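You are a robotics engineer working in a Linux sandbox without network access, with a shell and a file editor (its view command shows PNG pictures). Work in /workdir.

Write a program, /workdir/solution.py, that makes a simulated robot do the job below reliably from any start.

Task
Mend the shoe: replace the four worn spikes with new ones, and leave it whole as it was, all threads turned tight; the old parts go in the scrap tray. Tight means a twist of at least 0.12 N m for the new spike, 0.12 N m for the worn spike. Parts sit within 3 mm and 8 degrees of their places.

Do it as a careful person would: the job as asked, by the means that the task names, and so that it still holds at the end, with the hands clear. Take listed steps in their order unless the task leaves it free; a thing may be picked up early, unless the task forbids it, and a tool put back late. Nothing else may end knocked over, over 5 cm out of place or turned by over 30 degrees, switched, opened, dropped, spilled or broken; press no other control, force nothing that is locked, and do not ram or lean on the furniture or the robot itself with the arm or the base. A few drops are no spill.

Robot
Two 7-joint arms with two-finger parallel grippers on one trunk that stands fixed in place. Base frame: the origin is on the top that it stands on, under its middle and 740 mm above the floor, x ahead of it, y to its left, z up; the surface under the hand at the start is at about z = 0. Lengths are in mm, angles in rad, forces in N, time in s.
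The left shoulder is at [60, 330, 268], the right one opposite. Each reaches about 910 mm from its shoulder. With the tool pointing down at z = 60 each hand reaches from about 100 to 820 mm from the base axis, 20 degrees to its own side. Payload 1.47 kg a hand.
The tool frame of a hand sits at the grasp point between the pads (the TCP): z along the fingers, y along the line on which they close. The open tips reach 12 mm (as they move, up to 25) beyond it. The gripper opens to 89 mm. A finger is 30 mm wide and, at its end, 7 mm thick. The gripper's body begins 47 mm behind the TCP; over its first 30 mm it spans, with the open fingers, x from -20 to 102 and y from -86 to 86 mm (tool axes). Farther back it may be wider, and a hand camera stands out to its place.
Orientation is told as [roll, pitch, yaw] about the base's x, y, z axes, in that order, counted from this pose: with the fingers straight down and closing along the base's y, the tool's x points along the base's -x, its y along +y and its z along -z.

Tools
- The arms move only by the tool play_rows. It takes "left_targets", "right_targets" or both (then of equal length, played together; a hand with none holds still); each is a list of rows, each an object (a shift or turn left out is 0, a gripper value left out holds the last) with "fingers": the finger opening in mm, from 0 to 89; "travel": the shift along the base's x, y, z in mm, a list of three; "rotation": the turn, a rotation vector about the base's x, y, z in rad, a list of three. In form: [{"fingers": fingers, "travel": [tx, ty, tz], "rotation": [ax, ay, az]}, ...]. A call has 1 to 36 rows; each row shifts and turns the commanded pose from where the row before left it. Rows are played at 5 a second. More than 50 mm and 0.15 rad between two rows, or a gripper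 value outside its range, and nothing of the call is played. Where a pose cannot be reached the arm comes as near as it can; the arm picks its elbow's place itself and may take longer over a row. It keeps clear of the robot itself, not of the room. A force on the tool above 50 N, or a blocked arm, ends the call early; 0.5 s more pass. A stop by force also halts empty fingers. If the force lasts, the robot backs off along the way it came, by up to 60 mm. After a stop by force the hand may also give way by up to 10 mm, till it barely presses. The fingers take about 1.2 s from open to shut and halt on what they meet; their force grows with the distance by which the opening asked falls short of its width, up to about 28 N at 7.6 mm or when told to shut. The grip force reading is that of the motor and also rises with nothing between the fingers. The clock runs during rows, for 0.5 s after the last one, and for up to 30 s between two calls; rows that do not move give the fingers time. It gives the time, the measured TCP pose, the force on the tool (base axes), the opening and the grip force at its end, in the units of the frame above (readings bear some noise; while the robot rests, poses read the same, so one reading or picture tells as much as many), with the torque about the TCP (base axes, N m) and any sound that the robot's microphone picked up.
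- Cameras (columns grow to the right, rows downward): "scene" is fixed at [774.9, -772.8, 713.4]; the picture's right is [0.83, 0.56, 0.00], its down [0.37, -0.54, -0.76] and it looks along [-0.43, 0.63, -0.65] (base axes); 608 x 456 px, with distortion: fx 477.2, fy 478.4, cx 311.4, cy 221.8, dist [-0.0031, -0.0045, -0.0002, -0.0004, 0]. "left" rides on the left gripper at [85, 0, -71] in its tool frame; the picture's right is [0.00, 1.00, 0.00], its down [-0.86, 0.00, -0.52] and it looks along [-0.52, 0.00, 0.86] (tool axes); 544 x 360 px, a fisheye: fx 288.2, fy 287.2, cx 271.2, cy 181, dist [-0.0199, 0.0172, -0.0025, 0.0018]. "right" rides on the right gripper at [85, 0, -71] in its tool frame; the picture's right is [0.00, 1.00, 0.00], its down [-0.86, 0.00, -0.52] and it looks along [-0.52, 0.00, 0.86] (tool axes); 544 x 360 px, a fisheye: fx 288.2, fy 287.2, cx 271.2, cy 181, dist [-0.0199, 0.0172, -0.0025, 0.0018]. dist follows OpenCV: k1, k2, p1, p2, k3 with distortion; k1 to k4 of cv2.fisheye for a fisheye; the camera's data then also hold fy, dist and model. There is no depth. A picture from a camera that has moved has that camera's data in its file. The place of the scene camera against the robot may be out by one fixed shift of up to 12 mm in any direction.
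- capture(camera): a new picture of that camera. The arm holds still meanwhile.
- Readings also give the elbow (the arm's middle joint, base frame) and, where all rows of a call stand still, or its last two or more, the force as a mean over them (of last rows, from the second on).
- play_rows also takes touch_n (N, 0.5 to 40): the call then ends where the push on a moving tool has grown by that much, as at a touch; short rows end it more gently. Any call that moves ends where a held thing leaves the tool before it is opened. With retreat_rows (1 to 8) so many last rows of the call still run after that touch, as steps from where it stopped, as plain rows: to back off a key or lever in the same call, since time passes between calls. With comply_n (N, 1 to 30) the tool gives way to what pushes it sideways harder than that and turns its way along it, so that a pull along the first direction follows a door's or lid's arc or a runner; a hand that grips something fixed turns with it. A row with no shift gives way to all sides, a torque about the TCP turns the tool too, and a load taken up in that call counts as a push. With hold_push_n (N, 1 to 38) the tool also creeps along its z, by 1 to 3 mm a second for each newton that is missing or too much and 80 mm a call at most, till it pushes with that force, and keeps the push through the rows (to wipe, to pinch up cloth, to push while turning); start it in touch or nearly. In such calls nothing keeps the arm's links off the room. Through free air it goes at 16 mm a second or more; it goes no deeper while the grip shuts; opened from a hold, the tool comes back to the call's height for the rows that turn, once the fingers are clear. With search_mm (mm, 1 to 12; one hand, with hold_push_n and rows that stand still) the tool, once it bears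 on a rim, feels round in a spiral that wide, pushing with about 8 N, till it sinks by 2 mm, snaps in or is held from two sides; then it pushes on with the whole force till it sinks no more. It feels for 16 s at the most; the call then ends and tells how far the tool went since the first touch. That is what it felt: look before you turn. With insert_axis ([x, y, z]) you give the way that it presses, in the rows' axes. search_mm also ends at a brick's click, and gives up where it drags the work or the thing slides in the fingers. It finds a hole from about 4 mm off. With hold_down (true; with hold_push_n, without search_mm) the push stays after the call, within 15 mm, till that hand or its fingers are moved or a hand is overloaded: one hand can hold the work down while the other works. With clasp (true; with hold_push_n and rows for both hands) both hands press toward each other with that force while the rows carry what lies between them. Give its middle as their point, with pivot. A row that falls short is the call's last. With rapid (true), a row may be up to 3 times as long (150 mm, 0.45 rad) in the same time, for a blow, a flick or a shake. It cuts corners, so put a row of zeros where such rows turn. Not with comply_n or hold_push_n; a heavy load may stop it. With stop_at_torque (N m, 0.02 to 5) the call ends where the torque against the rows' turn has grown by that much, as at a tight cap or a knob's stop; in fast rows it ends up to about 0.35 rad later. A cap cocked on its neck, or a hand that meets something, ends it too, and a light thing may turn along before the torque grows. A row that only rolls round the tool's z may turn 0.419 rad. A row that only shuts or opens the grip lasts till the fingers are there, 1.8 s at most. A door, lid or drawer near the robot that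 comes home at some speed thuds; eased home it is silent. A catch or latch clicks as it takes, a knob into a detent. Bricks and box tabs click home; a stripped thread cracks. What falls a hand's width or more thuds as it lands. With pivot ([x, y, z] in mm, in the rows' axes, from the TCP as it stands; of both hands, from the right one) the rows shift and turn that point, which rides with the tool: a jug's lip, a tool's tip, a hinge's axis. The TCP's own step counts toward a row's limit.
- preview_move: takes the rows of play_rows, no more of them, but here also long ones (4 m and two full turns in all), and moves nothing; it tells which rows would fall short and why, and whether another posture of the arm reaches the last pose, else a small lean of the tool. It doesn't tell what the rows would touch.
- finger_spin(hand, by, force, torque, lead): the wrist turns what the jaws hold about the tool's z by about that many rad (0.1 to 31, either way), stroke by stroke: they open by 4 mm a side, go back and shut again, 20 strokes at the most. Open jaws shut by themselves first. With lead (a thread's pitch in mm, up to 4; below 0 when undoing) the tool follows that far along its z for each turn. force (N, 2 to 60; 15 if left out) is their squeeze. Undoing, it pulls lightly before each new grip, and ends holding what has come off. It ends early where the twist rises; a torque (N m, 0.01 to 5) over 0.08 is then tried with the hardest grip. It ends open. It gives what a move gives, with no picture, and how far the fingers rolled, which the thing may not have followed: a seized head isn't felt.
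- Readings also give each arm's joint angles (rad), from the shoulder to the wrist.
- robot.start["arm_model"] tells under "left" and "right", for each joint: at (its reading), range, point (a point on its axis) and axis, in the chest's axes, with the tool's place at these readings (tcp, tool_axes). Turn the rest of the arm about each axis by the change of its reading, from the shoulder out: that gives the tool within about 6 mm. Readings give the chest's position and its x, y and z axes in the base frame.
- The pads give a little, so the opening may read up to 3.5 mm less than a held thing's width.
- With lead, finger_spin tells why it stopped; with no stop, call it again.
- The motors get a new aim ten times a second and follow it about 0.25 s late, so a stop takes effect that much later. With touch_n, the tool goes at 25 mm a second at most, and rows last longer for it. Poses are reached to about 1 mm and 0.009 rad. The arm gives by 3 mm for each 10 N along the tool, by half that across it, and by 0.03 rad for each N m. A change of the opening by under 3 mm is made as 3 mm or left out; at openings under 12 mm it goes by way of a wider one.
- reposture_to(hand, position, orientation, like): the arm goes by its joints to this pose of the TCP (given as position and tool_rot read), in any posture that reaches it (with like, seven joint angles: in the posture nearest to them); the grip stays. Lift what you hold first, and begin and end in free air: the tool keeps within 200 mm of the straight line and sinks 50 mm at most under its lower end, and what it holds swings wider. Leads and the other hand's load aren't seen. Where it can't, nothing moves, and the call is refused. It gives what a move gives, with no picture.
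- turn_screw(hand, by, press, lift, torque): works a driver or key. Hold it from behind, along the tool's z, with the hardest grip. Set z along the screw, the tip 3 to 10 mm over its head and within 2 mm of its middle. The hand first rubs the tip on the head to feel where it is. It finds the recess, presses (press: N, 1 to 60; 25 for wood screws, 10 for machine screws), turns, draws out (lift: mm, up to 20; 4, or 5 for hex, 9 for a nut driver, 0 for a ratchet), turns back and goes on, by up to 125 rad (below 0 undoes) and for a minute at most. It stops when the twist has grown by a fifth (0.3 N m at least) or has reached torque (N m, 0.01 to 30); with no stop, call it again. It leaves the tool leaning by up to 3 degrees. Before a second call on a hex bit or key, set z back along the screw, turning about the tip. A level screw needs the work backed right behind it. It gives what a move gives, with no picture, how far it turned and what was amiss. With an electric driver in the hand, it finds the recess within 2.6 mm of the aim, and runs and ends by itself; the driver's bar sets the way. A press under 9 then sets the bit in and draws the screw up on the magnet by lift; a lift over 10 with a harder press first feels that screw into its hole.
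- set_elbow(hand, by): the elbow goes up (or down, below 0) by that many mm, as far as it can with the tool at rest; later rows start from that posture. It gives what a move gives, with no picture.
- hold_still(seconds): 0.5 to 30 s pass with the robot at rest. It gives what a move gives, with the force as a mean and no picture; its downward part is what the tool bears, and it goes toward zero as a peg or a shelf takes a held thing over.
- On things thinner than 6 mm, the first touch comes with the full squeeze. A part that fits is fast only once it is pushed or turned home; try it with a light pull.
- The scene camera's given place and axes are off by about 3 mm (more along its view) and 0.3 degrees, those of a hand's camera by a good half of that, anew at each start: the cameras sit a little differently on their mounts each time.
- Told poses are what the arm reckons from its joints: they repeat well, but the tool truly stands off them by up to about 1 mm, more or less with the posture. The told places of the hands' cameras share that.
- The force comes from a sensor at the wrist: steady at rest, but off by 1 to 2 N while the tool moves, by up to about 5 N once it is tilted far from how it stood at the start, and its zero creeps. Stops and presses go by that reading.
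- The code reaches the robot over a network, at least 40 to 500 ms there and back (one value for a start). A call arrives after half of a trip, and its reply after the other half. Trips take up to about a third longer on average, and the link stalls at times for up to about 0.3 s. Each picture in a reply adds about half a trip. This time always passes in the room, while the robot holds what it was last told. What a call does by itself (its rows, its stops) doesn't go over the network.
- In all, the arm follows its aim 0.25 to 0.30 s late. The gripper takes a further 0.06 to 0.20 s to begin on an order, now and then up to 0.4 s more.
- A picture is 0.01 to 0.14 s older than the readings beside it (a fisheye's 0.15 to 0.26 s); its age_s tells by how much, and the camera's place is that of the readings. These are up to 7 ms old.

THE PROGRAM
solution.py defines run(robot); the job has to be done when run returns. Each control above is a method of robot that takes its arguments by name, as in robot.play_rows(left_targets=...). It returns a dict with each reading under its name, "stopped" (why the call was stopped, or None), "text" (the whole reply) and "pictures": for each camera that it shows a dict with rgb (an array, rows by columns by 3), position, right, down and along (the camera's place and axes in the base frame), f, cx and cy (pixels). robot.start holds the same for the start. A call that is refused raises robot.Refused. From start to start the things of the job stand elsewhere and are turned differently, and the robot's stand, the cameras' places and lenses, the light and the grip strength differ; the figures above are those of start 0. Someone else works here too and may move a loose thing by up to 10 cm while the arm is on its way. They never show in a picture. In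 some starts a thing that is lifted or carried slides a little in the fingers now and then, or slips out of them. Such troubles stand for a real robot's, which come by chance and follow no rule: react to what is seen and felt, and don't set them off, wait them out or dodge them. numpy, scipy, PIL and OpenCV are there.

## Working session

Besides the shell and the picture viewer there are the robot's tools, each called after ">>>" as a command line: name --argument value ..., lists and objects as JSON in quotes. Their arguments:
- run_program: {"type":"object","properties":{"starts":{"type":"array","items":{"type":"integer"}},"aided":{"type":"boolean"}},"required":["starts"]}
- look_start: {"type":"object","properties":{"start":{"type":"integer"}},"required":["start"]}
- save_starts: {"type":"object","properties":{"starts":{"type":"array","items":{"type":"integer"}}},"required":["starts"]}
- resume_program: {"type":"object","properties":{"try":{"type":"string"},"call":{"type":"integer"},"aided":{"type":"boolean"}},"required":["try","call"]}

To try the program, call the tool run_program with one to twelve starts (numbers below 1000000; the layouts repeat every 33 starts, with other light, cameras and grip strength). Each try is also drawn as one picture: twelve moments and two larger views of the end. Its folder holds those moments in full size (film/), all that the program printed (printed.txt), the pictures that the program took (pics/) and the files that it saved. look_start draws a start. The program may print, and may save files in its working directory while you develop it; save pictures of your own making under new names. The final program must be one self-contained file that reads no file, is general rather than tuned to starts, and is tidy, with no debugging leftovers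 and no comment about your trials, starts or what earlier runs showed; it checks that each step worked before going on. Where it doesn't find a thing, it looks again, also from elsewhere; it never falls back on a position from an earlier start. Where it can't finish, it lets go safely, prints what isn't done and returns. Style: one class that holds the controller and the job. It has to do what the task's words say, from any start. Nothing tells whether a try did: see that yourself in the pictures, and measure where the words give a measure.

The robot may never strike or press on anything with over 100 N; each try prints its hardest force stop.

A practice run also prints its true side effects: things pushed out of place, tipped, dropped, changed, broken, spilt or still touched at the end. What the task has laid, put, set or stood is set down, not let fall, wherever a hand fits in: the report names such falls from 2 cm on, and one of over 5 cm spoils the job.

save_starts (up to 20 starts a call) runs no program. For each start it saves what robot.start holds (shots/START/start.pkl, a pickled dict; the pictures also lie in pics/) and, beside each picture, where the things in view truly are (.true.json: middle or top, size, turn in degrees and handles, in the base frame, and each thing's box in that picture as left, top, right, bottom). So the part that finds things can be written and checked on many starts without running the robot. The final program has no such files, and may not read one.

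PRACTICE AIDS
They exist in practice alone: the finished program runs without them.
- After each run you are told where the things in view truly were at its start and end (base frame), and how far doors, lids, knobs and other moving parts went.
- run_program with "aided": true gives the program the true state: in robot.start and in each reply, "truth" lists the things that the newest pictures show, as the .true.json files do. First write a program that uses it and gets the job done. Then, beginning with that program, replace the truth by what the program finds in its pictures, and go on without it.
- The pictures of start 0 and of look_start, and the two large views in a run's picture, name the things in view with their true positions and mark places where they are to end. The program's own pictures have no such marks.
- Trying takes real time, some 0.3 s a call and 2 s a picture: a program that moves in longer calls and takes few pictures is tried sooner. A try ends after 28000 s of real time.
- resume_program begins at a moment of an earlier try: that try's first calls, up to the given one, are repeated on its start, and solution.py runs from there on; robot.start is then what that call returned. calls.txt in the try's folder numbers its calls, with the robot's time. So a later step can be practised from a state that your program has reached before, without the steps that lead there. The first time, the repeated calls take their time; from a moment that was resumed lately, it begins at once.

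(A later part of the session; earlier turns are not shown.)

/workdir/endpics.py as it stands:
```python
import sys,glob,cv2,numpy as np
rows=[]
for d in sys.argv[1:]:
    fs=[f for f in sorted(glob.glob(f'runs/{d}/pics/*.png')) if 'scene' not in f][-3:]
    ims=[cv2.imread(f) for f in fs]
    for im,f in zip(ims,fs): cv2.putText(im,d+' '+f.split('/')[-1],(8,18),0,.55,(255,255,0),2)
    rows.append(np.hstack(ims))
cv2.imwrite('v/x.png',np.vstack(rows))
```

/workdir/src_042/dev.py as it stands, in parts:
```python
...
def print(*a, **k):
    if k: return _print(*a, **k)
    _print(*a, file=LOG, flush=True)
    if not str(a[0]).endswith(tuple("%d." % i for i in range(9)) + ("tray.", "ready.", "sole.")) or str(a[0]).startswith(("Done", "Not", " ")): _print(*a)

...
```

>>> run_program --starts '[156,157,158,159,160,161,162,163,164,179,183,186]'

```text
start 156: the program ran to its end; ended at 734 s after 392 calls; force stops 0; side effects: none; picture: runs/042_start156/film.png
truly, at the start (base frame, mm): new spike middle [327.0, -112.0, 7.0], turned -41.0 degrees; new spike middle [268.0, -90.0, 7.0], turned 95.0 degrees; new spike middle [363.0, -316.0, 141.0], turned 135.0 degrees; new spike middle [365.0, -240.0, 141.0], turned 135.0 degrees; new spike middle [115.0, -181.0, 7.0], turned 144.0 degrees; new spike middle [291.0, -173.0, 141.0], turned 135.0 degrees; new spike middle [255.0, -209.0, 141.0], turned 135.0 degrees; new spike middle [125.0, 54.0, 7.0], turned 63.0 degrees; worn spike middle [417.0, -327.0, 140.0], turned 135.0 degrees; worn spike middle [405.0, -274.0, 140.0], turned 135.0 degrees; worn spike middle [325.0, -280.0, 140.0], turned 135.0 degrees; worn spike middle [237.0, -156.0, 140.0], turned 135.0 degrees; scrap top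 [516.0, -431.0, 4.0], turned 135.0 degrees
truly, at the end (base frame, mm): new spike middle [237.0, -156.0, 141.0], turned -1.0 degrees; new spike middle [325.0, -280.0, 141.0], turned 14.0 degrees; new spike middle [363.0, -316.0, 141.0], turned 135.0 degrees; new spike middle [365.0, -240.0, 141.0], turned 135.0 degrees; new spike middle [405.0, -274.0, 141.0], turned 80.0 degrees; new spike middle [291.0, -173.0, 141.0], turned 135.0 degrees; new spike middle [255.0, -209.0, 141.0], turned 135.0 degrees; new spike middle [417.0, -327.0, 141.0], turned 27.0 degrees; worn spike middle [517.0, -377.0, 10.0], turned -105.0 degrees; worn spike middle [569.0, -431.0, 10.0], turned 15.0 degrees; worn spike middle [532.0, -471.0, 10.0], turned 60.0 degrees; worn spike middle [516.0, -431.0, 10.0], turned 59.0 degrees; scrap top [518.0, -432.0, 4.0], turned 135.0 degrees
Getting ready.
Unscrewing the worn spike in socket 1.
Laying worn spike 1 in the tray.
Fetching a new spike for socket 1.
Starting a new spike in socket 1.
Fetching a new spike for socket 1.
Starting a new spike in socket 1.
Unscrewing the worn spike in socket 5.
Laying worn spike 2 in the tray.
Fetching a new spike for socket 5.
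Starting a new spike in socket 5.
Fetching a new spike for socket 5.
Starting a new spike in socket 5.
Unscrewing the worn spike in socket 6.
Laying worn spike 3 in the tray.
Fetching a new spike for socket 6.
Fetching a new spike for socket 6.
Starting a new spike in socket 6.
Unscrewing the worn spike in socket 8.
Laying worn spike 4 in the tray.
Fetching a new spike for socket 8.
Starting a new spike in socket 8.
Checking the work.
Done: 4 spikes replaced and tight, the worn ones are in the tray.

start 157: the program ran to its end; ended at 715 s after 379 calls; force stops 0; side effects: none; picture: runs/042_start157/film.png
truly, at the start (base frame, mm): new spike middle [97.0, 168.0, 7.0], turned 55.0 degrees; new spike middle [218.0, -225.0, 7.0], turned 9.0 degrees; new spike middle [217.0, 230.0, 141.0], turned -90.0 degrees; new spike middle [162.0, 178.0, 141.0], turned -90.0 degrees; new spike middle [305.0, -68.0, 7.0], turned -146.0 degrees; new spike middle [167.0, 78.0, 141.0], turned -90.0 degrees; new spike middle [218.0, 78.0, 141.0], turned -90.0 degrees; new spike middle [116.0, -193.0, 7.0], turned 5.0 degrees; worn spike middle [186.0, 276.0, 140.0], turned -90.0 degrees; worn spike middle [158.0, 230.0, 140.0], turned -90.0 degrees; worn spike middle [218.0, 178.0, 140.0], turned -90.0 degrees; worn spike middle [193.0, 28.0, 140.0], turned -90.0 degrees; scrap top [213.0, 368.0, 4.0], turned 100.0 degrees; scrap tray middle [213.0, 368.0, 15.0], turned 100.0 degrees
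truly, at the end (base frame, mm): new spike middle [186.0, 276.0, 141.0], turned 29.0 degrees; new spike middle [217.0, 230.0, 141.0], turned -90.0 degrees; new spike middle [162.0, 178.0, 141.0], turned -90.0 degrees; new spike middle [218.0, 178.0, 141.0], turned -63.0 degrees; new spike middle [167.0, 78.0, 141.0], turned -90.0 degrees; new spike middle [218.0, 78.0, 141.0], turned -90.0 degrees; new spike middle [158.0, 230.0, 141.0], turned 63.0 degrees; worn spike middle [191.0, 401.0, 11.0], turned -162.0 degrees; worn spike middle [230.0, 372.0, 10.0], turned 135.0 degrees; worn spike middle [234.0, 336.0, 10.0], turned 60.0 degrees; worn spike middle [214.0, 390.0, 10.0], turned 106.0 degrees; scrap top [213.0, 370.0, 4.0], turned 100.0 degrees; duct tape middle [590.0, -400.0, 24.0], turned -90.0 degrees
Getting ready.
Unscrewing the worn spike in socket 1.
Laying worn spike 1 in the tray.
Fetching a new spike for socket 1.
Starting a new spike in socket 1.
Fetching a new spike for socket 1.
Starting a new spike in socket 1.
Unscrewing the worn spike in socket 5.
Laying worn spike 2 in the tray.
Fetching a new spike for socket 5.
Starting a new spike in socket 5.
Unscrewing the worn spike in socket 6.
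Laying worn spike 3 in the tray.
Fetching a new spike for socket 6.
Starting a new spike in socket 6.
Fetching a new spike for socket 6.
Starting a new spike in socket 6.
Unscrewing the worn spike in socket 8.
Laying worn spike 4 in the tray.
Fetching a new spike for socket 8.
Starting a new spike in socket 8.
Fetching a new spike for socket 8.
Starting a new spike in socket 8.
Checking the work.
Done: 4 spikes replaced and tight, the worn ones are in the tray.

start 158: the program ran to its end; ended at 918 s after 375 calls; force stops 0; side effects: none; picture: runs/042_start158/film.png
truly, at the start (base frame, mm): new spike middle [73.0, -184.0, 7.0], turned 81.0 degrees; new spike middle [296.0, -250.0, 7.0], turned 30.0 degrees; new spike middle [217.0, 30.0, 141.0], turned -90.0 degrees; new spike middle [162.0, -22.0, 141.0], turned -90.0 degrees; new spike middle [275.0, -361.0, 7.0], turned 172.0 degrees; new spike middle [167.0, -122.0, 141.0], turned -90.0 degrees; new spike middle [218.0, -122.0, 141.0], turned -90.0 degrees; new spike middle [148.0, -209.0, 7.0], turned 98.0 degrees; worn spike middle [186.0, 76.0, 140.0], turned -90.0 degrees; worn spike middle [158.0, 30.0, 140.0], turned -90.0 degrees; worn spike middle [218.0, -22.0, 140.0], turned -90.0 degrees; worn spike middle [193.0, -172.0, 140.0], turned -90.0 degrees; scrap top [188.0, 165.0, 4.0], turned -132.0 degrees; spike block middle [190.0, -305.0, 8.0], turned -90.0 degrees
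truly, at the end (base frame, mm): new spike middle [193.0, -172.0, 141.0], turned 161.0 degrees; new spike middle [218.0, -22.0, 141.0], turned 69.0 degrees; new spike middle [217.0, 30.0, 141.0], turned -90.0 degrees; new spike middle [162.0, -22.0, 141.0], turned -90.0 degrees; new spike middle [186.0, 76.0, 141.0], turned -126.0 degrees; new spike middle [167.0, -122.0, 141.0], turned -90.0 degrees; new spike middle [218.0, -122.0, 141.0], turned -90.0 degrees; new spike middle [158.0, 30.0, 141.0], turned 98.0 degrees; worn spike middle [171.0, 203.0, 10.0], turned -165.0 degrees; worn spike middle [225.0, 185.0, 10.0], turned -136.0 degrees; scrap top [188.0, 165.0, 4.0], turned -132.0 degrees; mug middle [480.0, 870.0, 48.0], turned -50.0 degrees
Getting ready.
Unscrewing the worn spike in socket 1.
Laying worn spike 1 in the tray.
Fetching a new spike for socket 1.
Starting a new spike in socket 1.
Unscrewing the worn spike in socket 5.
Laying worn spike 2 in the tray.
Fetching a new spike for socket 5.
Fetching a new spike for socket 5.
Starting a new spike in socket 5.
Unscrewing the worn spike in socket 6.
Laying worn spike 3 in the tray.
Fetching a new spike for socket 6.
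Starting a new spike in socket 6.
Unscrewing the worn spike in socket 8.
Laying worn spike 4 in the tray.
Fetching a new spike for socket 8.
Starting a new spike in socket 8.
Fetching a new spike for socket 8.
Starting a new spike in socket 8.
Checking the work.
Done: 4 spikes replaced and tight, the worn ones are in the tray.

start 159: the program ran to its end; ended at 706 s after 356 calls; force stops 0; side effects: none; picture: runs/042_start159/film.png
truly, at the start (base frame, mm): new spike middle [364.0, -91.0, 7.0], turned 151.0 degrees; new spike middle [597.0, -336.0, 7.0], turned 134.0 degrees; new spike middle [274.0, -108.0, 141.0], turned -45.0 degrees; new spike middle [271.0, -184.0, 141.0], turned -45.0 degrees; new spike middle [218.0, -271.0, 7.0], turned -176.0 degrees; new spike middle [346.0, -251.0, 141.0], turned -45.0 degrees; new spike middle [382.0, -215.0, 141.0], turned -45.0 degrees; new spike middle [436.0, -136.0, 7.0], turned -112.0 degrees; worn spike middle [219.0, -98.0, 140.0], turned -45.0 degrees; worn spike middle [232.0, -150.0, 140.0], turned -45.0 degrees; worn spike middle [311.0, -144.0, 140.0], turned -45.0 degrees; worn spike middle [399.0, -268.0, 140.0], turned -45.0 degrees; scrap top [166.0, -57.0, 4.0], turned 101.0 degrees; scrap tray middle [166.0, -57.0, 15.0], turned 101.0 degrees; spike block middle [491.0, -364.0, 8.0], turned -45.0 degrees
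truly, at the end (base frame, mm): new spike middle [399.0, -268.0, 141.0], turned 103.0 degrees; new spike middle [219.0, -98.0, 141.0], turned -37.0 degrees; new spike middle [274.0, -108.0, 141.0], turned -45.0 degrees; new spike middle [271.0, -184.0, 141.0], turned -45.0 degrees; new spike middle [311.0, -144.0, 141.0], turned -116.0 degrees; new spike middle [346.0, -251.0, 141.0], turned -45.0 degrees; new spike middle [382.0, -215.0, 141.0], turned -45.0 degrees; new spike middle [232.0, -150.0, 141.0], turned -147.0 degrees; worn spike middle [126.0, -30.0, 11.0], turned -132.0 degrees
Getting ready.
Unscrewing the worn spike in socket 1.
Laying worn spike 1 in the tray.
Fetching a new spike for socket 1.
Starting a new spike in socket 1.
Fetching a new spike for socket 1.
Starting a new spike in socket 1.
Unscrewing the worn spike in socket 5.
Laying worn spike 2 in the tray.
Fetching a new spike for socket 5.
Starting a new spike in socket 5.
Unscrewing the worn spike in socket 6.
Laying worn spike 3 in the tray.
Fetching a new spike for socket 6.
Starting a new spike in socket 6.
Unscrewing the worn spike in socket 8.
Laying worn spike 4 in the tray.
Fetching a new spike for socket 8.
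Starting a new spike in socket 8.
Checking the work.
Done: 4 spikes replaced and tight, the worn ones are in the tray.

start 160: the program ran to its end; ended at 641 s after 346 calls; force stops 0; side effects: none; picture: runs/042_start160/film.png
truly, at the start (base frame, mm): new spike middle [169.0, 80.0, 7.0], turned 171.0 degrees; new spike middle [120.0, -97.0, 7.0], turned -124.0 degrees; new spike middle [387.0, 221.0, 141.0], turned -135.0 degrees; new spike middle [311.0, 224.0, 141.0], turned -135.0 degrees; new spike middle [383.0, -20.0, 7.0], turned -22.0 degrees; new spike middle [244.0, 149.0, 141.0], turned -135.0 degrees; new spike middle [280.0, 113.0, 141.0], turned -135.0 degrees; new spike middle [81.0, 116.0, 7.0], turned -157.0 degrees; worn spike middle [397.0, 276.0, 140.0], turned -135.0 degrees; worn spike middle [345.0, 263.0, 140.0], turned -135.0 degrees; worn spike middle [351.0, 184.0, 140.0], turned -135.0 degrees; worn spike middle [227.0, 96.0, 140.0], turned -135.0 degrees; scrap top [478.0, 300.0, 4.0], turned -17.0 degrees; spike block middle [290.0, -10.0, 8.0], turned -134.0 degrees
truly, at the end (base frame, mm): new spike middle [351.0, 184.0, 141.0], turned -95.0 degrees; new spike middle [397.0, 276.0, 141.0], turned -98.0 degrees; new spike middle [387.0, 221.0, 141.0], turned -135.0 degrees; new spike middle [311.0, 224.0, 141.0], turned -135.0 degrees; new spike middle [227.0, 96.0, 141.0], turned -37.0 degrees; new spike middle [244.0, 149.0, 141.0], turned -135.0 degrees; new spike middle [280.0, 113.0, 141.0], turned -135.0 degrees; new spike middle [345.0, 263.0, 141.0], turned -178.0 degrees; worn spike middle [455.0, 287.0, 10.0], turned 135.0 degrees; worn spike middle [487.0, 262.0, 11.0], turned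 78.0 degrees; worn spike middle [445.0, 325.0, 10.0], turned -164.0 degrees; worn spike middle [501.0, 309.0, 10.0], turned -165.0 degrees; scrap top [478.0, 300.0, 4.0], turned -17.0 degrees
Getting ready.
Unscrewing the worn spike in socket 1.
Laying worn spike 1 in the tray.
Fetching a new spike for socket 1.
Starting a new spike in socket 1.
Unscrewing the worn spike in socket 5.
Laying worn spike 2 in the tray.
Fetching a new spike for socket 5.
Starting a new spike in socket 5.
Fetching a new spike for socket 5.
Starting a new spike in socket 5.
Unscrewing the worn spike in socket 6.
Laying worn spike 3 in the tray.
Fetching a new spike for socket 6.
Starting a new spike in socket 6.
Unscrewing the worn spike in socket 8.
Laying worn spike 4 in the tray.
Fetching a new spike for socket 8.
Starting a new spike in socket 8.
Checking the work.
Done: 4 spikes replaced and tight, the worn ones are in the tray.

start 161: the program ran to its end; ended at 603 s after 335 calls; force stops 0; side effects: none; picture: runs/042_start161/film.png
truly, at the start (base frame, mm): new spike middle [613.0, -326.0, 7.0], turned 99.0 degrees; new spike middle [386.0, -344.0, 7.0], turned 39.0 degrees; new spike middle [344.0, -179.0, 141.0], turned -45.0 degrees; new spike middle [342.0, -255.0, 141.0], turned -45.0 degrees; new spike middle [694.0, -464.0, 7.0], turned -103.0 degrees; new spike middle [416.0, -322.0, 141.0], turned -45.0 degrees; new spike middle [452.0, -286.0, 141.0], turned -45.0 degrees; new spike middle [549.0, -457.0, 7.0], turned 4.0 degrees; worn spike middle [290.0, -168.0, 140.0], turned -45.0 degrees; worn spike middle [303.0, -221.0, 140.0], turned -45.0 degrees; worn spike middle [382.0, -215.0, 140.0], turned -45.0 degrees; worn spike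 middle [470.0, -339.0, 140.0], turned -45.0 degrees; scrap top [191.0, -64.0, 4.0], turned -45.0 degrees; spike block middle [468.0, -495.0, 8.0], turned -30.0 degrees; scrap tray middle [191.0, -64.0, 15.0], turned -45.0 degrees
truly, at the end (base frame, mm): new spike middle [303.0, -221.0, 141.0], turned 123.0 degrees; new spike middle [470.0, -339.0, 141.0], turned 32.0 degrees; new spike middle [344.0, -179.0, 141.0], turned -45.0 degrees; new spike middle [342.0, -255.0, 141.0], turned -45.0 degrees; new spike middle [290.0, -168.0, 141.0], turned -50.0 degrees; new spike middle [416.0, -322.0, 141.0], turned -45.0 degrees; new spike middle [452.0, -286.0, 141.0], turned -45.0 degrees; new spike middle [382.0, -215.0, 141.0], turned 55.0 degrees; worn spike middle [175.0, -22.0, 10.0], turned -119.0 degrees; worn spike middle [140.0, -61.0, 10.0], turned 151.0 degrees; worn spike middle [204.0, -103.0, 10.0], turned -165.0 degrees; worn spike middle [189.0, -61.0, 10.0], turned 180.0 degrees; scrap top [191.0, -63.0, 4.0], turned -45.0 degrees
Getting ready.
Unscrewing the worn spike in socket 1.
Laying worn spike 1 in the tray.
Fetching a new spike for socket 1.
Starting a new spike in socket 1.
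Fetching a new spike for socket 1.
Starting a new spike in socket 1.
Unscrewing the worn spike in socket 5.
Laying worn spike 2 in the tray.
Fetching a new spike for socket 5.
Starting a new spike in socket 5.
Unscrewing the worn spike in socket 6.
Laying worn spike 3 in the tray.
Fetching a new spike for socket 6.
Starting a new spike in socket 6.
Unscrewing the worn spike in socket 8.
Laying worn spike 4 in the tray.
Fetching a new spike for socket 8.
Starting a new spike in socket 8.
Checking the work.
Done: 4 spikes replaced and tight, the worn ones are in the tray.

start 162: the program ran to its end; ended at 683 s after 377 calls; force stops 0; side effects: none; picture: runs/042_start162/film.png
truly, at the start (base frame, mm): new spike middle [386.0, -177.0, 7.0], turned 126.0 degrees; new spike middle [270.0, -24.0, 7.0], turned 140.0 degrees; new spike middle [363.0, -316.0, 141.0], turned 135.0 degrees; new spike middle [365.0, -240.0, 141.0], turned 135.0 degrees; new spike middle [150.0, -204.0, 7.0], turned -94.0 degrees; new spike middle [291.0, -173.0, 141.0], turned 135.0 degrees; new spike middle [255.0, -209.0, 141.0], turned 135.0 degrees; new spike middle [83.0, 29.0, 7.0], turned -94.0 degrees; worn spike middle [417.0, -327.0, 140.0], turned 135.0 degrees; worn spike middle [405.0, -274.0, 140.0], turned 135.0 degrees; worn spike middle [325.0, -280.0, 140.0], turned 135.0 degrees; worn spike middle [237.0, -156.0, 140.0], turned 135.0 degrees; scrap top [508.0, -350.0, 4.0], turned 60.0 degrees; scrap tray middle [508.0, -350.0, 15.0], turned 60.0 degrees; spike block middle [145.0, -60.0, 8.0], turned 135.0 degrees
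truly, at the end (base frame, mm): new spike middle [237.0, -156.0, 141.0], turned 148.0 degrees; new spike middle [405.0, -274.0, 141.0], turned 133.0 degrees; new spike middle [363.0, -316.0, 141.0], turned 135.0 degrees; new spike middle [365.0, -240.0, 141.0], turned 135.0 degrees; new spike middle [325.0, -280.0, 141.0], turned 144.0 degrees; new spike middle [291.0, -173.0, 141.0], turned 135.0 degrees; new spike middle [255.0, -209.0, 141.0], turned 135.0 degrees; new spike middle [417.0, -327.0, 141.0], turned 155.0 degrees; worn spike middle [472.0, -349.0, 11.0], turned 103.0 degrees; worn spike middle [497.0, -302.0, 10.0], turned 0.0 degrees; worn spike middle [504.0, -388.0, 10.0], turned 61.0 degrees; worn spike middle [532.0, -342.0, 10.0], turned -20.0 degrees; scrap top [509.0, -350.0, 4.0], turned 60.0 degrees
Getting ready.
Unscrewing the worn spike in socket 1.
Laying worn spike 1 in the tray.
Fetching a new spike for socket 1.
Starting a new spike in socket 1.
Fetching a new spike for socket 1.
Starting a new spike in socket 1.
Unscrewing the worn spike in socket 5.
Laying worn spike 2 in the tray.
Fetching a new spike for socket 5.
Starting a new spike in socket 5.
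Fetching a new spike for socket 5.
Starting a new spike in socket 5.
Unscrewing the worn spike in socket 6.
Laying worn spike 3 in the tray.
Fetching a new spike for socket 6.
Starting a new spike in socket 6.
Unscrewing the worn spike in socket 8.
Laying worn spike 4 in the tray.
Fetching a new spike for socket 8.
Starting a new spike in socket 8.
Fetching a new spike for socket 8.
Starting a new spike in socket 8.
Checking the work.
Done: 4 spikes replaced and tight, the worn ones are in the tray.

start 163: the program ran to its end; ended at 696 s after 365 calls; force stops 0; side effects: none; picture: runs/042_start163/film.png
truly, at the start (base frame, mm): new spike middle [57.0, -144.0, 7.0], turned 24.0 degrees; new spike middle [74.0, 46.0, 7.0], turned 6.0 degrees; new spike middle [363.0, -316.0, 141.0], turned 135.0 degrees; new spike middle [365.0, -240.0, 141.0], turned 135.0 degrees; new spike middle [352.0, -119.0, 7.0], turned 130.0 degrees; new spike middle [291.0, -173.0, 141.0], turned 135.0 degrees; new spike middle [255.0, -209.0, 141.0], turned 135.0 degrees; new spike middle [150.0, 27.0, 7.0], turned -129.0 degrees; worn spike middle [417.0, -327.0, 140.0], turned 135.0 degrees; worn spike middle [405.0, -274.0, 140.0], turned 135.0 degrees; worn spike middle [325.0, -280.0, 140.0], turned 135.0 degrees; worn spike middle [237.0, -156.0, 140.0], turned 135.0 degrees; scrap top [496.0, -362.0, 4.0], turned -149.0 degrees; scrap tray middle [496.0, -362.0, 15.0], turned -149.0 degrees; spike block middle [244.0, -18.0, 8.0], turned 113.0 degrees
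truly, at the end (base frame, mm): new spike middle [325.0, -280.0, 141.0], turned 157.0 degrees; new spike middle [417.0, -327.0, 141.0], turned -92.0 degrees; new spike middle [363.0, -316.0, 141.0], turned 135.0 degrees; new spike middle [365.0, -240.0, 141.0], turned 135.0 degrees; new spike middle [237.0, -156.0, 141.0], turned 152.0 degrees; new spike middle [291.0, -173.0, 141.0], turned 135.0 degrees; new spike middle [255.0, -209.0, 141.0], turned 135.0 degrees; new spike middle [405.0, -274.0, 141.0], turned 134.0 degrees; worn spike middle [480.0, -331.0, 10.0], turned -75.0 degrees; worn spike middle [465.0, -380.0, 10.0], turned 30.0 degrees; worn spike middle [514.0, -390.0, 10.0], turned -87.0 degrees; worn spike middle [528.0, -343.0, 10.0], turned -60.0 degrees; scrap top [496.0, -362.0, 4.0], turned -149.0 degrees
Getting ready.
Unscrewing the worn spike in socket 1.
Laying worn spike 1 in the tray.
Fetching a new spike for socket 1.
Starting a new spike in socket 1.
Unscrewing the worn spike in socket 5.
Laying worn spike 2 in the tray.
Fetching a new spike for socket 5.
  That failed: the fingers didn't close on a spike's rim.
Fetching a new spike for socket 5.
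Starting a new spike in socket 5.
Fetching a new spike for socket 5.
Starting a new spike in socket 5.
Unscrewing the worn spike in socket 6.
Laying worn spike 3 in the tray.
Fetching a new spike for socket 6.
Starting a new spike in socket 6.
Unscrewing the worn spike in socket 8.
Laying worn spike 4 in the tray.
Fetching a new spike for socket 8.
Starting a new spike in socket 8.
Fetching a new spike for socket 8.
Starting a new spike in socket 8.
Checking the work.
Done: 4 spikes replaced and tight, the worn ones are in the tray.

start 164: the program ran to its end; ended at 613 s after 333 calls; force stops 0; side effects: none; picture: runs/042_start164/film.png
truly, at the start (base frame, mm): new spike middle [527.0, -330.0, 7.0], turned 46.0 degrees; new spike middle [550.0, -581.0, 7.0], turned -79.0 degrees; new spike middle [309.0, -214.0, 141.0], turned -45.0 degrees; new spike middle [307.0, -290.0, 141.0], turned -45.0 degrees; new spike middle [405.0, -183.0, 7.0], turned 123.0 degrees; new spike middle [381.0, -357.0, 141.0], turned -45.0 degrees; new spike middle [417.0, -321.0, 141.0], turned -45.0 degrees; new spike middle [600.0, -393.0, 7.0], turned -93.0 degrees; worn spike middle [255.0, -204.0, 140.0], turned -45.0 degrees; worn spike middle [267.0, -256.0, 140.0], turned -45.0 degrees; worn spike middle [346.0, -250.0, 140.0], turned -45.0 degrees; worn spike middle [435.0, -374.0, 140.0], turned -45.0 degrees; scrap top [216.0, -178.0, 4.0], turned -82.0 degrees; spike block middle [555.0, -494.0, 8.0], turned -39.0 degrees; scrap tray middle [216.0, -178.0, 15.0], turned -82.0 degrees
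truly, at the end (base frame, mm): new spike middle [267.0, -256.0, 141.0], turned 112.0 degrees; new spike middle [346.0, -250.0, 141.0], turned -25.0 degrees; new spike middle [309.0, -214.0, 141.0], turned -45.0 degrees; new spike middle [307.0, -290.0, 141.0], turned -45.0 degrees; new spike middle [435.0, -374.0, 141.0], turned 134.0 degrees; new spike middle [381.0, -357.0, 141.0], turned -45.0 degrees; new spike middle [417.0, -321.0, 141.0], turned -45.0 degrees; new spike middle [255.0, -204.0, 141.0], turned -39.0 degrees; worn spike middle [231.0, -161.0, 10.0], turned -119.0 degrees; worn spike middle [178.0, -149.0, 10.0], turned -44.0 degrees; worn spike middle [201.0, -185.0, 10.0], turned -86.0 degrees; worn spike middle [209.0, -138.0, 10.0], turned -74.0 degrees; scrap top [216.0, -177.0, 4.0], turned -82.0 degrees
Getting ready.
Unscrewing the worn spike in socket 1.
Laying worn spike 1 in the tray.
Fetching a new spike for socket 1.
  That failed: the fingers didn't close on a spike's rim.
Fetching a new spike for socket 1.
Starting a new spike in socket 1.
Unscrewing the worn spike in socket 5.
Laying worn spike 2 in the tray.
Fetching a new spike for socket 5.
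Starting a new spike in socket 5.
Unscrewing the worn spike in socket 6.
Laying worn spike 3 in the tray.
Fetching a new spike for socket 6.
Starting a new spike in socket 6.
Unscrewing the worn spike in socket 8.
Laying worn spike 4 in the tray.
Fetching a new spike for socket 8.
Starting a new spike in socket 8.
Checking the work.
Done: 4 spikes replaced and tight, the worn ones are in the tray.

start 179: the program ran to its end; ended at 687 s after 345 calls; force stops 0; side effects: none; picture: runs/042_start179/film.png
truly, at the start (base frame, mm): new spike middle [510.0, -561.0, 7.0], turned -5.0 degrees; new spike middle [595.0, -453.0, 7.0], turned 48.0 degrees; new spike middle [274.0, -179.0, 141.0], turned -45.0 degrees; new spike middle [271.0, -255.0, 141.0], turned -45.0 degrees; new spike middle [286.0, -371.0, 7.0], turned 10.0 degrees; new spike middle [346.0, -322.0, 141.0], turned -45.0 degrees; new spike middle [382.0, -286.0, 141.0], turned -45.0 degrees; new spike middle [373.0, -153.0, 7.0], turned -65.0 degrees; worn spike middle [219.0, -168.0, 140.0], turned -45.0 degrees; worn spike middle [232.0, -221.0, 140.0], turned -45.0 degrees; worn spike middle [311.0, -215.0, 140.0], turned -45.0 degrees; worn spike middle [399.0, -339.0, 140.0], turned -45.0 degrees; scrap top [152.0, -142.0, 4.0], turned -173.0 degrees; spike block middle [491.0, -435.0, 8.0], turned -45.0 degrees
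truly, at the end (base frame, mm): new spike middle [311.0, -215.0, 141.0], turned 108.0 degrees; new spike middle [232.0, -221.0, 141.0], turned 129.0 degrees; new spike middle [274.0, -179.0, 141.0], turned -45.0 degrees; new spike middle [271.0, -255.0, 141.0], turned -45.0 degrees; new spike middle [219.0, -168.0, 141.0], turned 17.0 degrees; new spike middle [346.0, -322.0, 141.0], turned -45.0 degrees; new spike middle [382.0, -286.0, 141.0], turned -45.0 degrees; new spike middle [399.0, -339.0, 141.0], turned -54.0 degrees; worn spike middle [189.0, -128.0, 10.0], turned -91.0 degrees; worn spike middle [157.0, -164.0, 10.0], turned -29.0 degrees; worn spike middle [116.0, -169.0, 10.0], turned 29.0 degrees; worn spike middle [147.0, -131.0, 10.0], turned -149.0 degrees; scrap top [152.0, -142.0, 4.0], turned -173.0 degrees; toe guards carton middle [311.0, 353.0, 28.0], turned -47.0 degrees; heel grips carton middle [198.0, 453.0, 28.0], turned -39.0 degrees; scrap tray middle [152.0, -142.0, 15.0], turned -173.0 degrees
Getting ready.
Unscrewing the worn spike in socket 1.
Laying worn spike 1 in the tray.
Fetching a new spike for socket 1.
Starting a new spike in socket 1.
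Unscrewing the worn spike in socket 5.
Laying worn spike 2 in the tray.
Fetching a new spike for socket 5.
Starting a new spike in socket 5.
Unscrewing the worn spike in socket 6.
Laying worn spike 3 in the tray.
Fetching a new spike for socket 6.
Starting a new spike in socket 6.
Unscrewing the worn spike in socket 8.
Laying worn spike 4 in the tray.
Fetching a new spike for socket 8.
Starting a new spike in socket 8.
Fetching a new spike for socket 8.
Starting a new spike in socket 8.
Checking the work.
Done: 4 spikes replaced and tight, the worn ones are in the tray.

start 183: the program ran to its end; ended at 629 s after 340 calls; force stops 1, the hardest at 50 N; side effects: none; picture: runs/042_start183/film.png
truly, at the start (base frame, mm): new spike middle [362.0, -423.0, 7.0], turned 66.0 degrees; new spike middle [340.0, -534.0, 7.0], turned -72.0 degrees; new spike middle [267.0, -220.0, 141.0], turned -90.0 degrees; new spike middle [212.0, -272.0, 141.0], turned -90.0 degrees; new spike middle [217.0, -637.0, 7.0], turned 109.0 degrees; new spike middle [217.0, -372.0, 141.0], turned -90.0 degrees; new spike middle [268.0, -372.0, 141.0], turned -90.0 degrees; new spike middle [307.0, -428.0, 7.0], turned 17.0 degrees; worn spike middle [236.0, -174.0, 140.0], turned -90.0 degrees; worn spike middle [208.0, -220.0, 140.0], turned -90.0 degrees; worn spike middle [268.0, -272.0, 140.0], turned -90.0 degrees; worn spike middle [243.0, -422.0, 140.0], turned -90.0 degrees; scrap top [224.0, -80.0, 4.0], turned 149.0 degrees; scrap tray middle [224.0, -80.0, 15.0], turned 149.0 degrees; spike block middle [240.0, -555.0, 8.0], turned -90.0 degrees
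truly, at the end (base frame, mm): new spike middle [268.0, -272.0, 141.0], turned 89.0 degrees; new spike middle [208.0, -220.0, 141.0], turned -21.0 degrees; new spike middle [267.0, -220.0, 141.0], turned -90.0 degrees; new spike middle [212.0, -272.0, 141.0], turned -90.0 degrees; new spike middle [236.0, -174.0, 141.0], turned -107.0 degrees; new spike middle [217.0, -372.0, 141.0], turned -90.0 degrees; new spike middle [268.0, -372.0, 141.0], turned -90.0 degrees; new spike middle [243.0, -422.0, 141.0], turned 71.0 degrees; worn spike middle [247.0, -114.0, 10.0], turned -148.0 degrees; worn spike middle [190.0, -101.0, 10.0], turned 150.0 degrees; worn spike middle [176.0, -53.0, 10.0], turned -104.0 degrees; worn spike middle [230.0, -63.0, 10.0], turned 135.0 degrees; scrap top [224.0, -80.0, 4.0], turned 149.0 degrees; heel grips carton middle [660.0, 280.0, 28.0], turned -84.0 degrees; mug middle [530.0, 620.0, 48.0], turned -50.0 degrees; shaft shims carton middle [670.0, 650.0, 28.0], turned -95.0 degrees
Getting ready.
Unscrewing the worn spike in socket 1.
Laying worn spike 1 in the tray.
Fetching a new spike for socket 1.
Starting a new spike in socket 1.
Fetching a new spike for socket 1.
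Starting a new spike in socket 1.
Unscrewing the worn spike in socket 5.
Laying worn spike 2 in the tray.
Fetching a new spike for socket 5.
Starting a new spike in socket 5.
Unscrewing the worn spike in socket 6.
Laying worn spike 3 in the tray.
Fetching a new spike for socket 6.
Starting a new spike in socket 6.
Unscrewing the worn spike in socket 8.
Laying worn spike 4 in the tray.
Fetching a new spike for socket 8.
Starting a new spike in socket 8.
Checking the work.
Done: 4 spikes replaced and tight, the worn ones are in the tray.

start 186: the program ran to its end; ended at 767 s after 357 calls; force stops 0; side effects: none; picture: runs/042_start186/film.png
truly, at the start (base frame, mm): new spike middle [449.0, -173.0, 7.0], turned 28.0 degrees; new spike middle [534.0, -451.0, 7.0], turned 6.0 degrees; new spike middle [274.0, -108.0, 141.0], turned -45.0 degrees; new spike middle [271.0, -184.0, 141.0], turned -45.0 degrees; new spike middle [494.0, -480.0, 7.0], turned -64.0 degrees; new spike middle [346.0, -251.0, 141.0], turned -45.0 degrees; new spike middle [382.0, -215.0, 141.0], turned -45.0 degrees; new spike middle [422.0, -463.0, 7.0], turned -143.0 degrees; worn spike middle [219.0, -98.0, 140.0], turned -45.0 degrees; worn spike middle [232.0, -150.0, 140.0], turned -45.0 degrees; worn spike middle [311.0, -144.0, 140.0], turned -45.0 degrees; worn spike middle [399.0, -268.0, 140.0], turned -45.0 degrees; scrap top [194.0, -53.0, 4.0], turned 22.0 degrees; scrap tray middle [194.0, -53.0, 15.0], turned 22.0 degrees; spike block middle [491.0, -364.0, 8.0], turned -45.0 degrees
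truly, at the end (base frame, mm): new spike middle [399.0, -268.0, 141.0], turned -23.0 degrees; new spike middle [219.0, -98.0, 141.0], turned 180.0 degrees; new spike middle [274.0, -108.0, 141.0], turned -45.0 degrees; new spike middle [271.0, -184.0, 141.0], turned -45.0 degrees; new spike middle [232.0, -150.0, 141.0], turned -21.0 degrees; new spike middle [346.0, -251.0, 141.0], turned -45.0 degrees; new spike middle [382.0, -215.0, 141.0], turned -45.0 degrees; new spike middle [311.0, -144.0, 141.0], turned -39.0 degrees; worn spike middle [190.0, -36.0, 11.0], turned -77.0 degrees; worn spike middle [225.0, -22.0, 10.0], turned 134.0 degrees; scrap top [195.0, -51.0, 4.0], turned 22.0 degrees
Getting ready.
Unscrewing the worn spike in socket 1.
Laying worn spike 1 in the tray.
Fetching a new spike for socket 1.
Starting a new spike in socket 1.
Unscrewing the worn spike in socket 5.
Laying worn spike 2 in the tray.
Fetching a new spike for socket 5.
Starting a new spike in socket 5.
Unscrewing the worn spike in socket 6.
Laying worn spike 3 in the tray.
Fetching a new spike for socket 6.
Starting a new spike in socket 6.
Unscrewing the worn spike in socket 8.
Laying worn spike 4 in the tray.
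Fetching a new spike for socket 8.
Starting a new spike in socket 8.
Checking the work.
Done: 4 spikes replaced and tight, the worn ones are in the tray.
```

```bash
cd /workdir && python - <<'E'
import glob,cv2,numpy as np
rows=[]
for s in (157,158,159,186):
    d=f'042_start{s}'
    fs=[f for f in sorted(glob.glob(f'runs/{d}/pics/*.png')) if 'scene' not in f]
    calls=[l.split() for l in open(f'runs/{d}/calls.txt')]
    # first picture of the final check = first capture after the last long run of play_rows
    last=max(int(c[0]) for i,c in enumerate(calls[:-6]) if all(k[3]=='play_rows' for k in calls[i:i+6]))
    sel=[f for f in fs if int(f.split('/')[-1][:3])>last][:3]
    print(s,[f.split('/')[-1] for f in sel])
    ims=[cv2.imread(f) for f in sel]
    for im,f in zip(ims,sel): cv2.putText(im,f'{s} '+f.split('/')[-1],(8,18),0,.55,(255,255,0),2)
    while len(ims)<3: ims.append(np.zeros_like(ims[0]))
    rows.append(np.hstack(ims))
cv2.imwrite('v/x.png',np.vstack(rows))
E
md5sum solution.py
```

```text
157 ['364_right.png', '373_right.png', '376_right.png']
158 ['368_left.png', '376_left.png', '379_left.png']
159 ['348_left.png', '352_left.png', '360_right.png']
186 ['350_right.png', '357_right.png', '360_right.png']
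aebc4dfdfeb42b1f14e4fc0a4b3bdf25  solution.py
```

View /workdir/v/x.png

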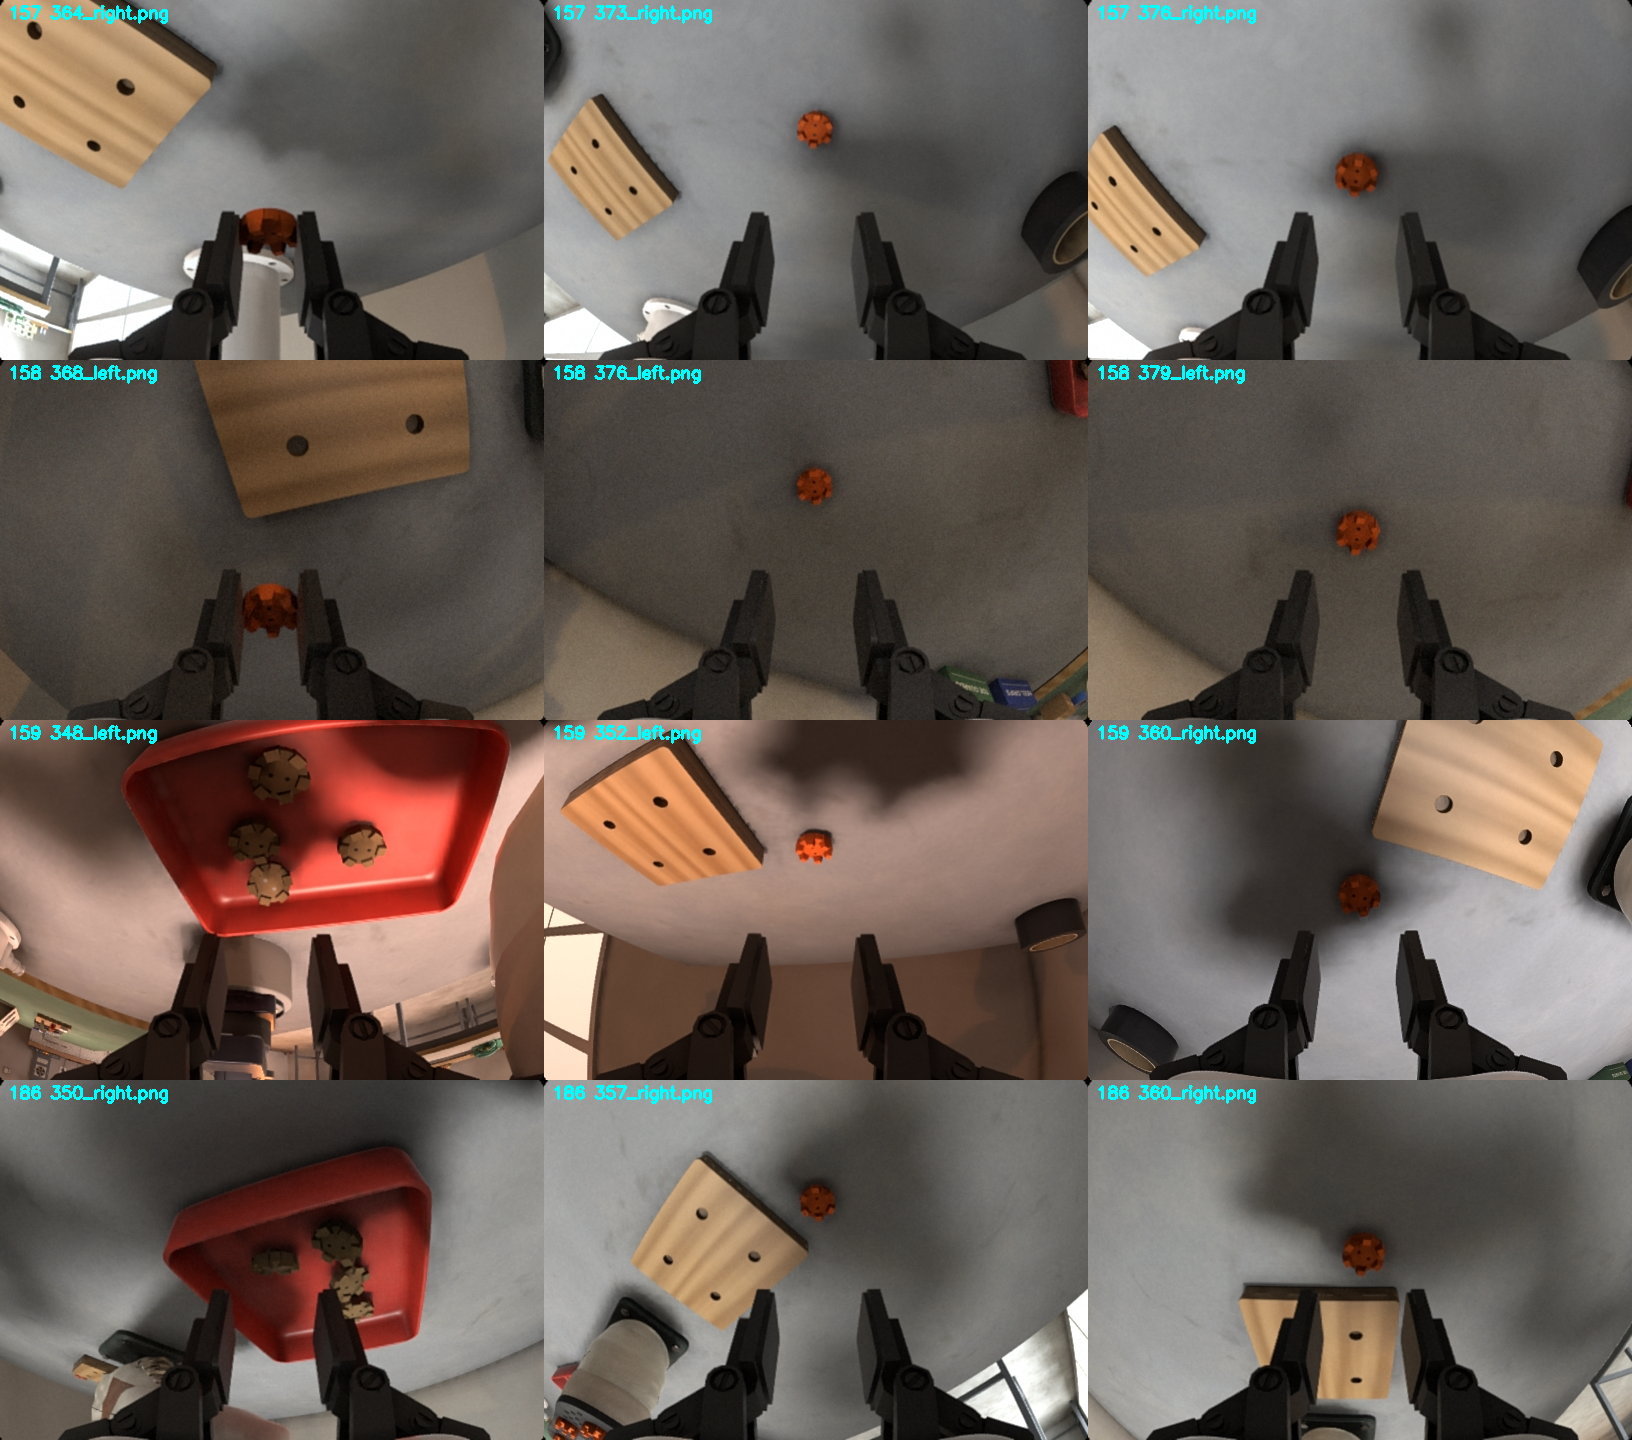

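```bash
cd /workdir && python endpics.py 042_start157 042_start158 042_start159 042_start186
```

```text
(no output)
```

View /workdir/v/x.png

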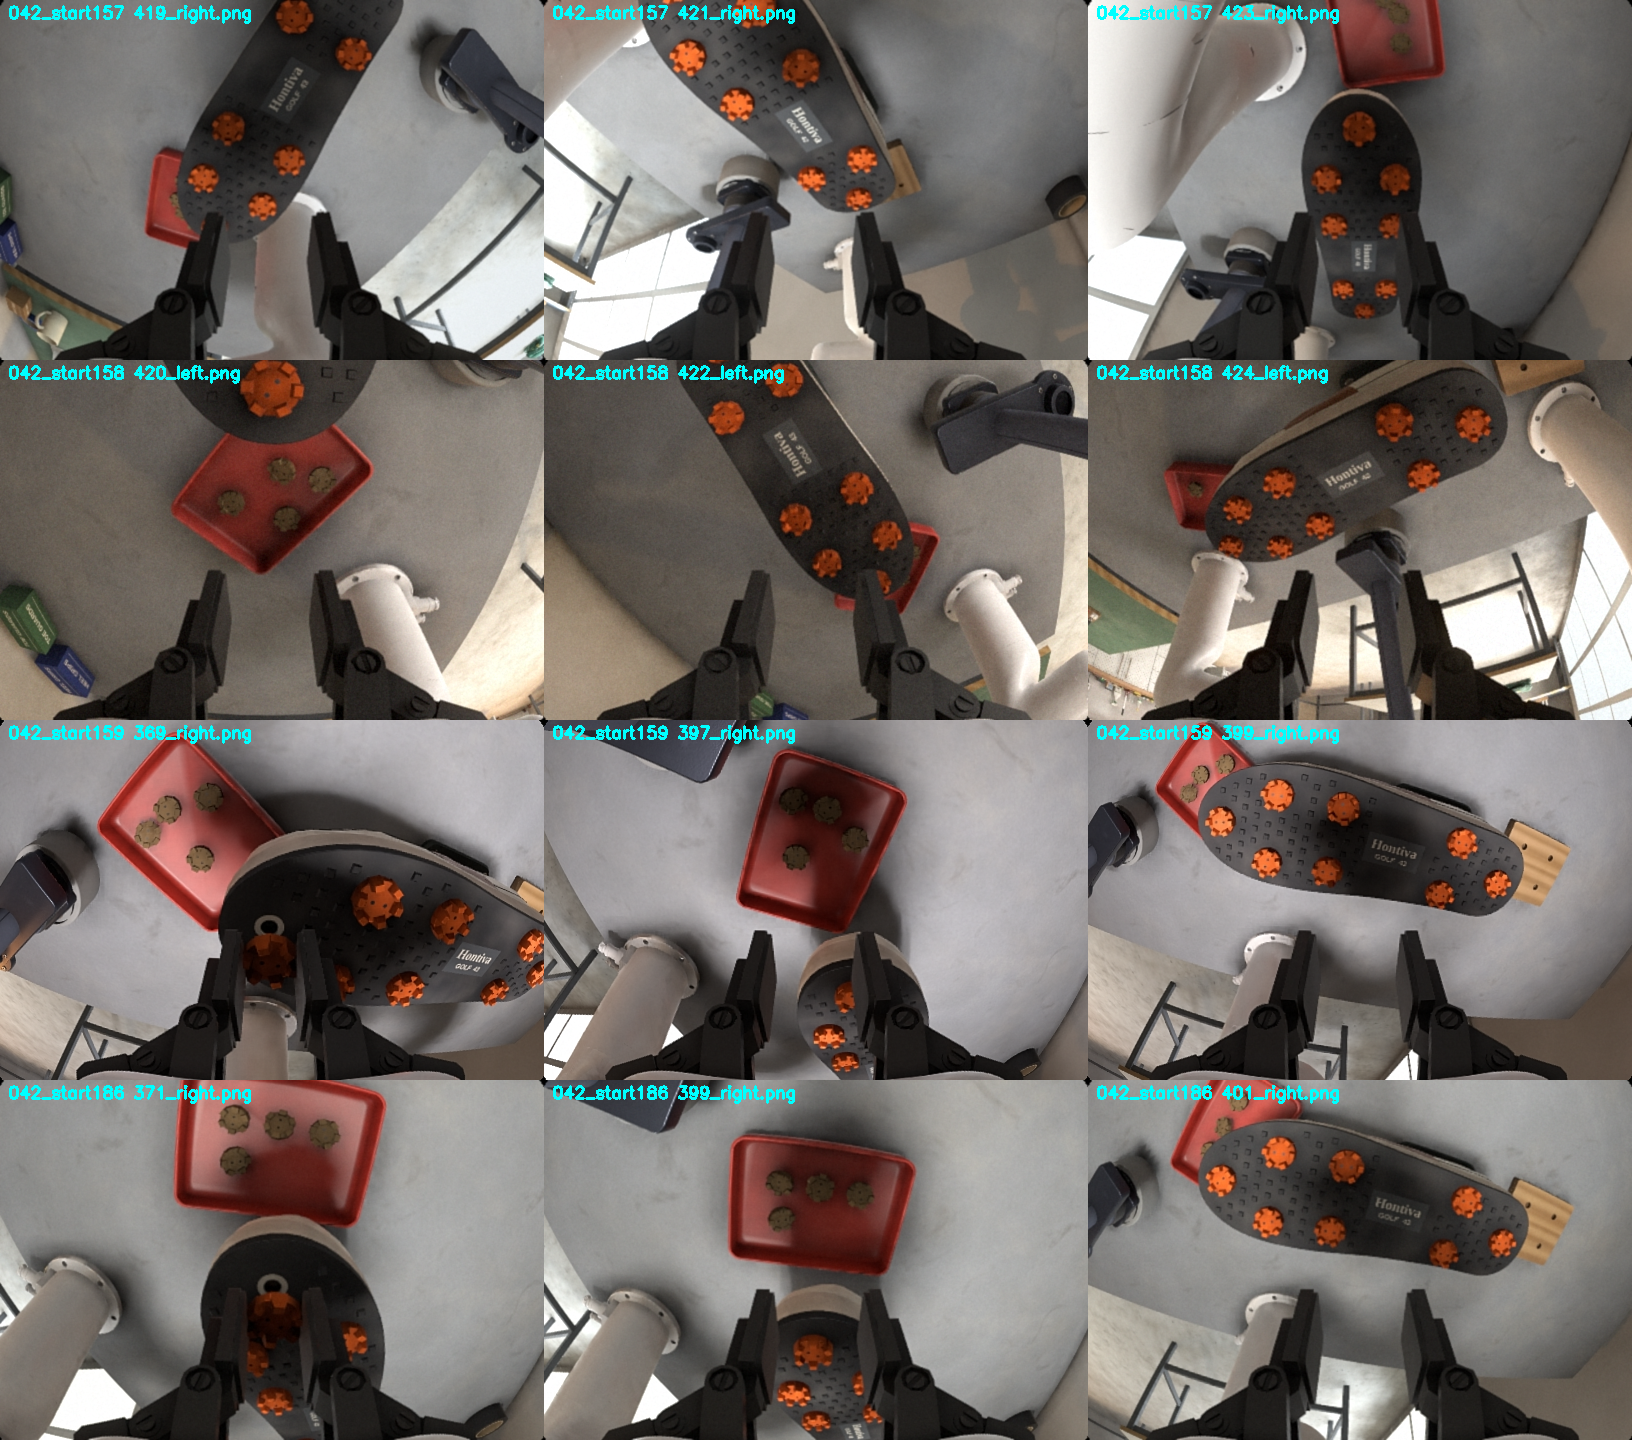

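```bash
cd /workdir && md5sum solution.py runs/042_start186/solution.py && grep -n -i -E "open\(|truth|pickle|imwrite|debug|trial|todo" solution.py; grep -c "^class " solution.py; grep -n "time\.\|print(" solution.py; python -c "import solution; print(callable(solution.run))"; grep -h "That failed\|While\|Not done" runs/042_start*/printed.txt; grep -l "^Done" runs/042_start*/printed.txt | wc -l
```

```text
aebc4dfdfeb42b1f14e4fc0a4b3bdf25  solution.py
aebc4dfdfeb42b1f14e4fc0a4b3bdf25  runs/042_start186/solution.py
447:        trials = [(errors(change + share * step), change + share * step) for share in (2.5, 1, 0.4)]
448:        better, moved = min(trials, key=lambda trial: trial[0] @ trial[0])
1
1016:        time.sleep(0.3)  # a picture is older than the readings
1245:                print(f"Looking for {what}: {trouble}.")
1718:        print(f"{name.capitalize()}.")
1725:            print(f"  That failed: {trouble}.")
1743:                print(f"  While backing off: {trouble}.")
1751:        print("Not done: " + "; ".join(left) + "." if left else
True
  That failed: the fingers didn't close on a spike's rim.
  That failed: the fingers didn't close on a spike's rim.
12
```

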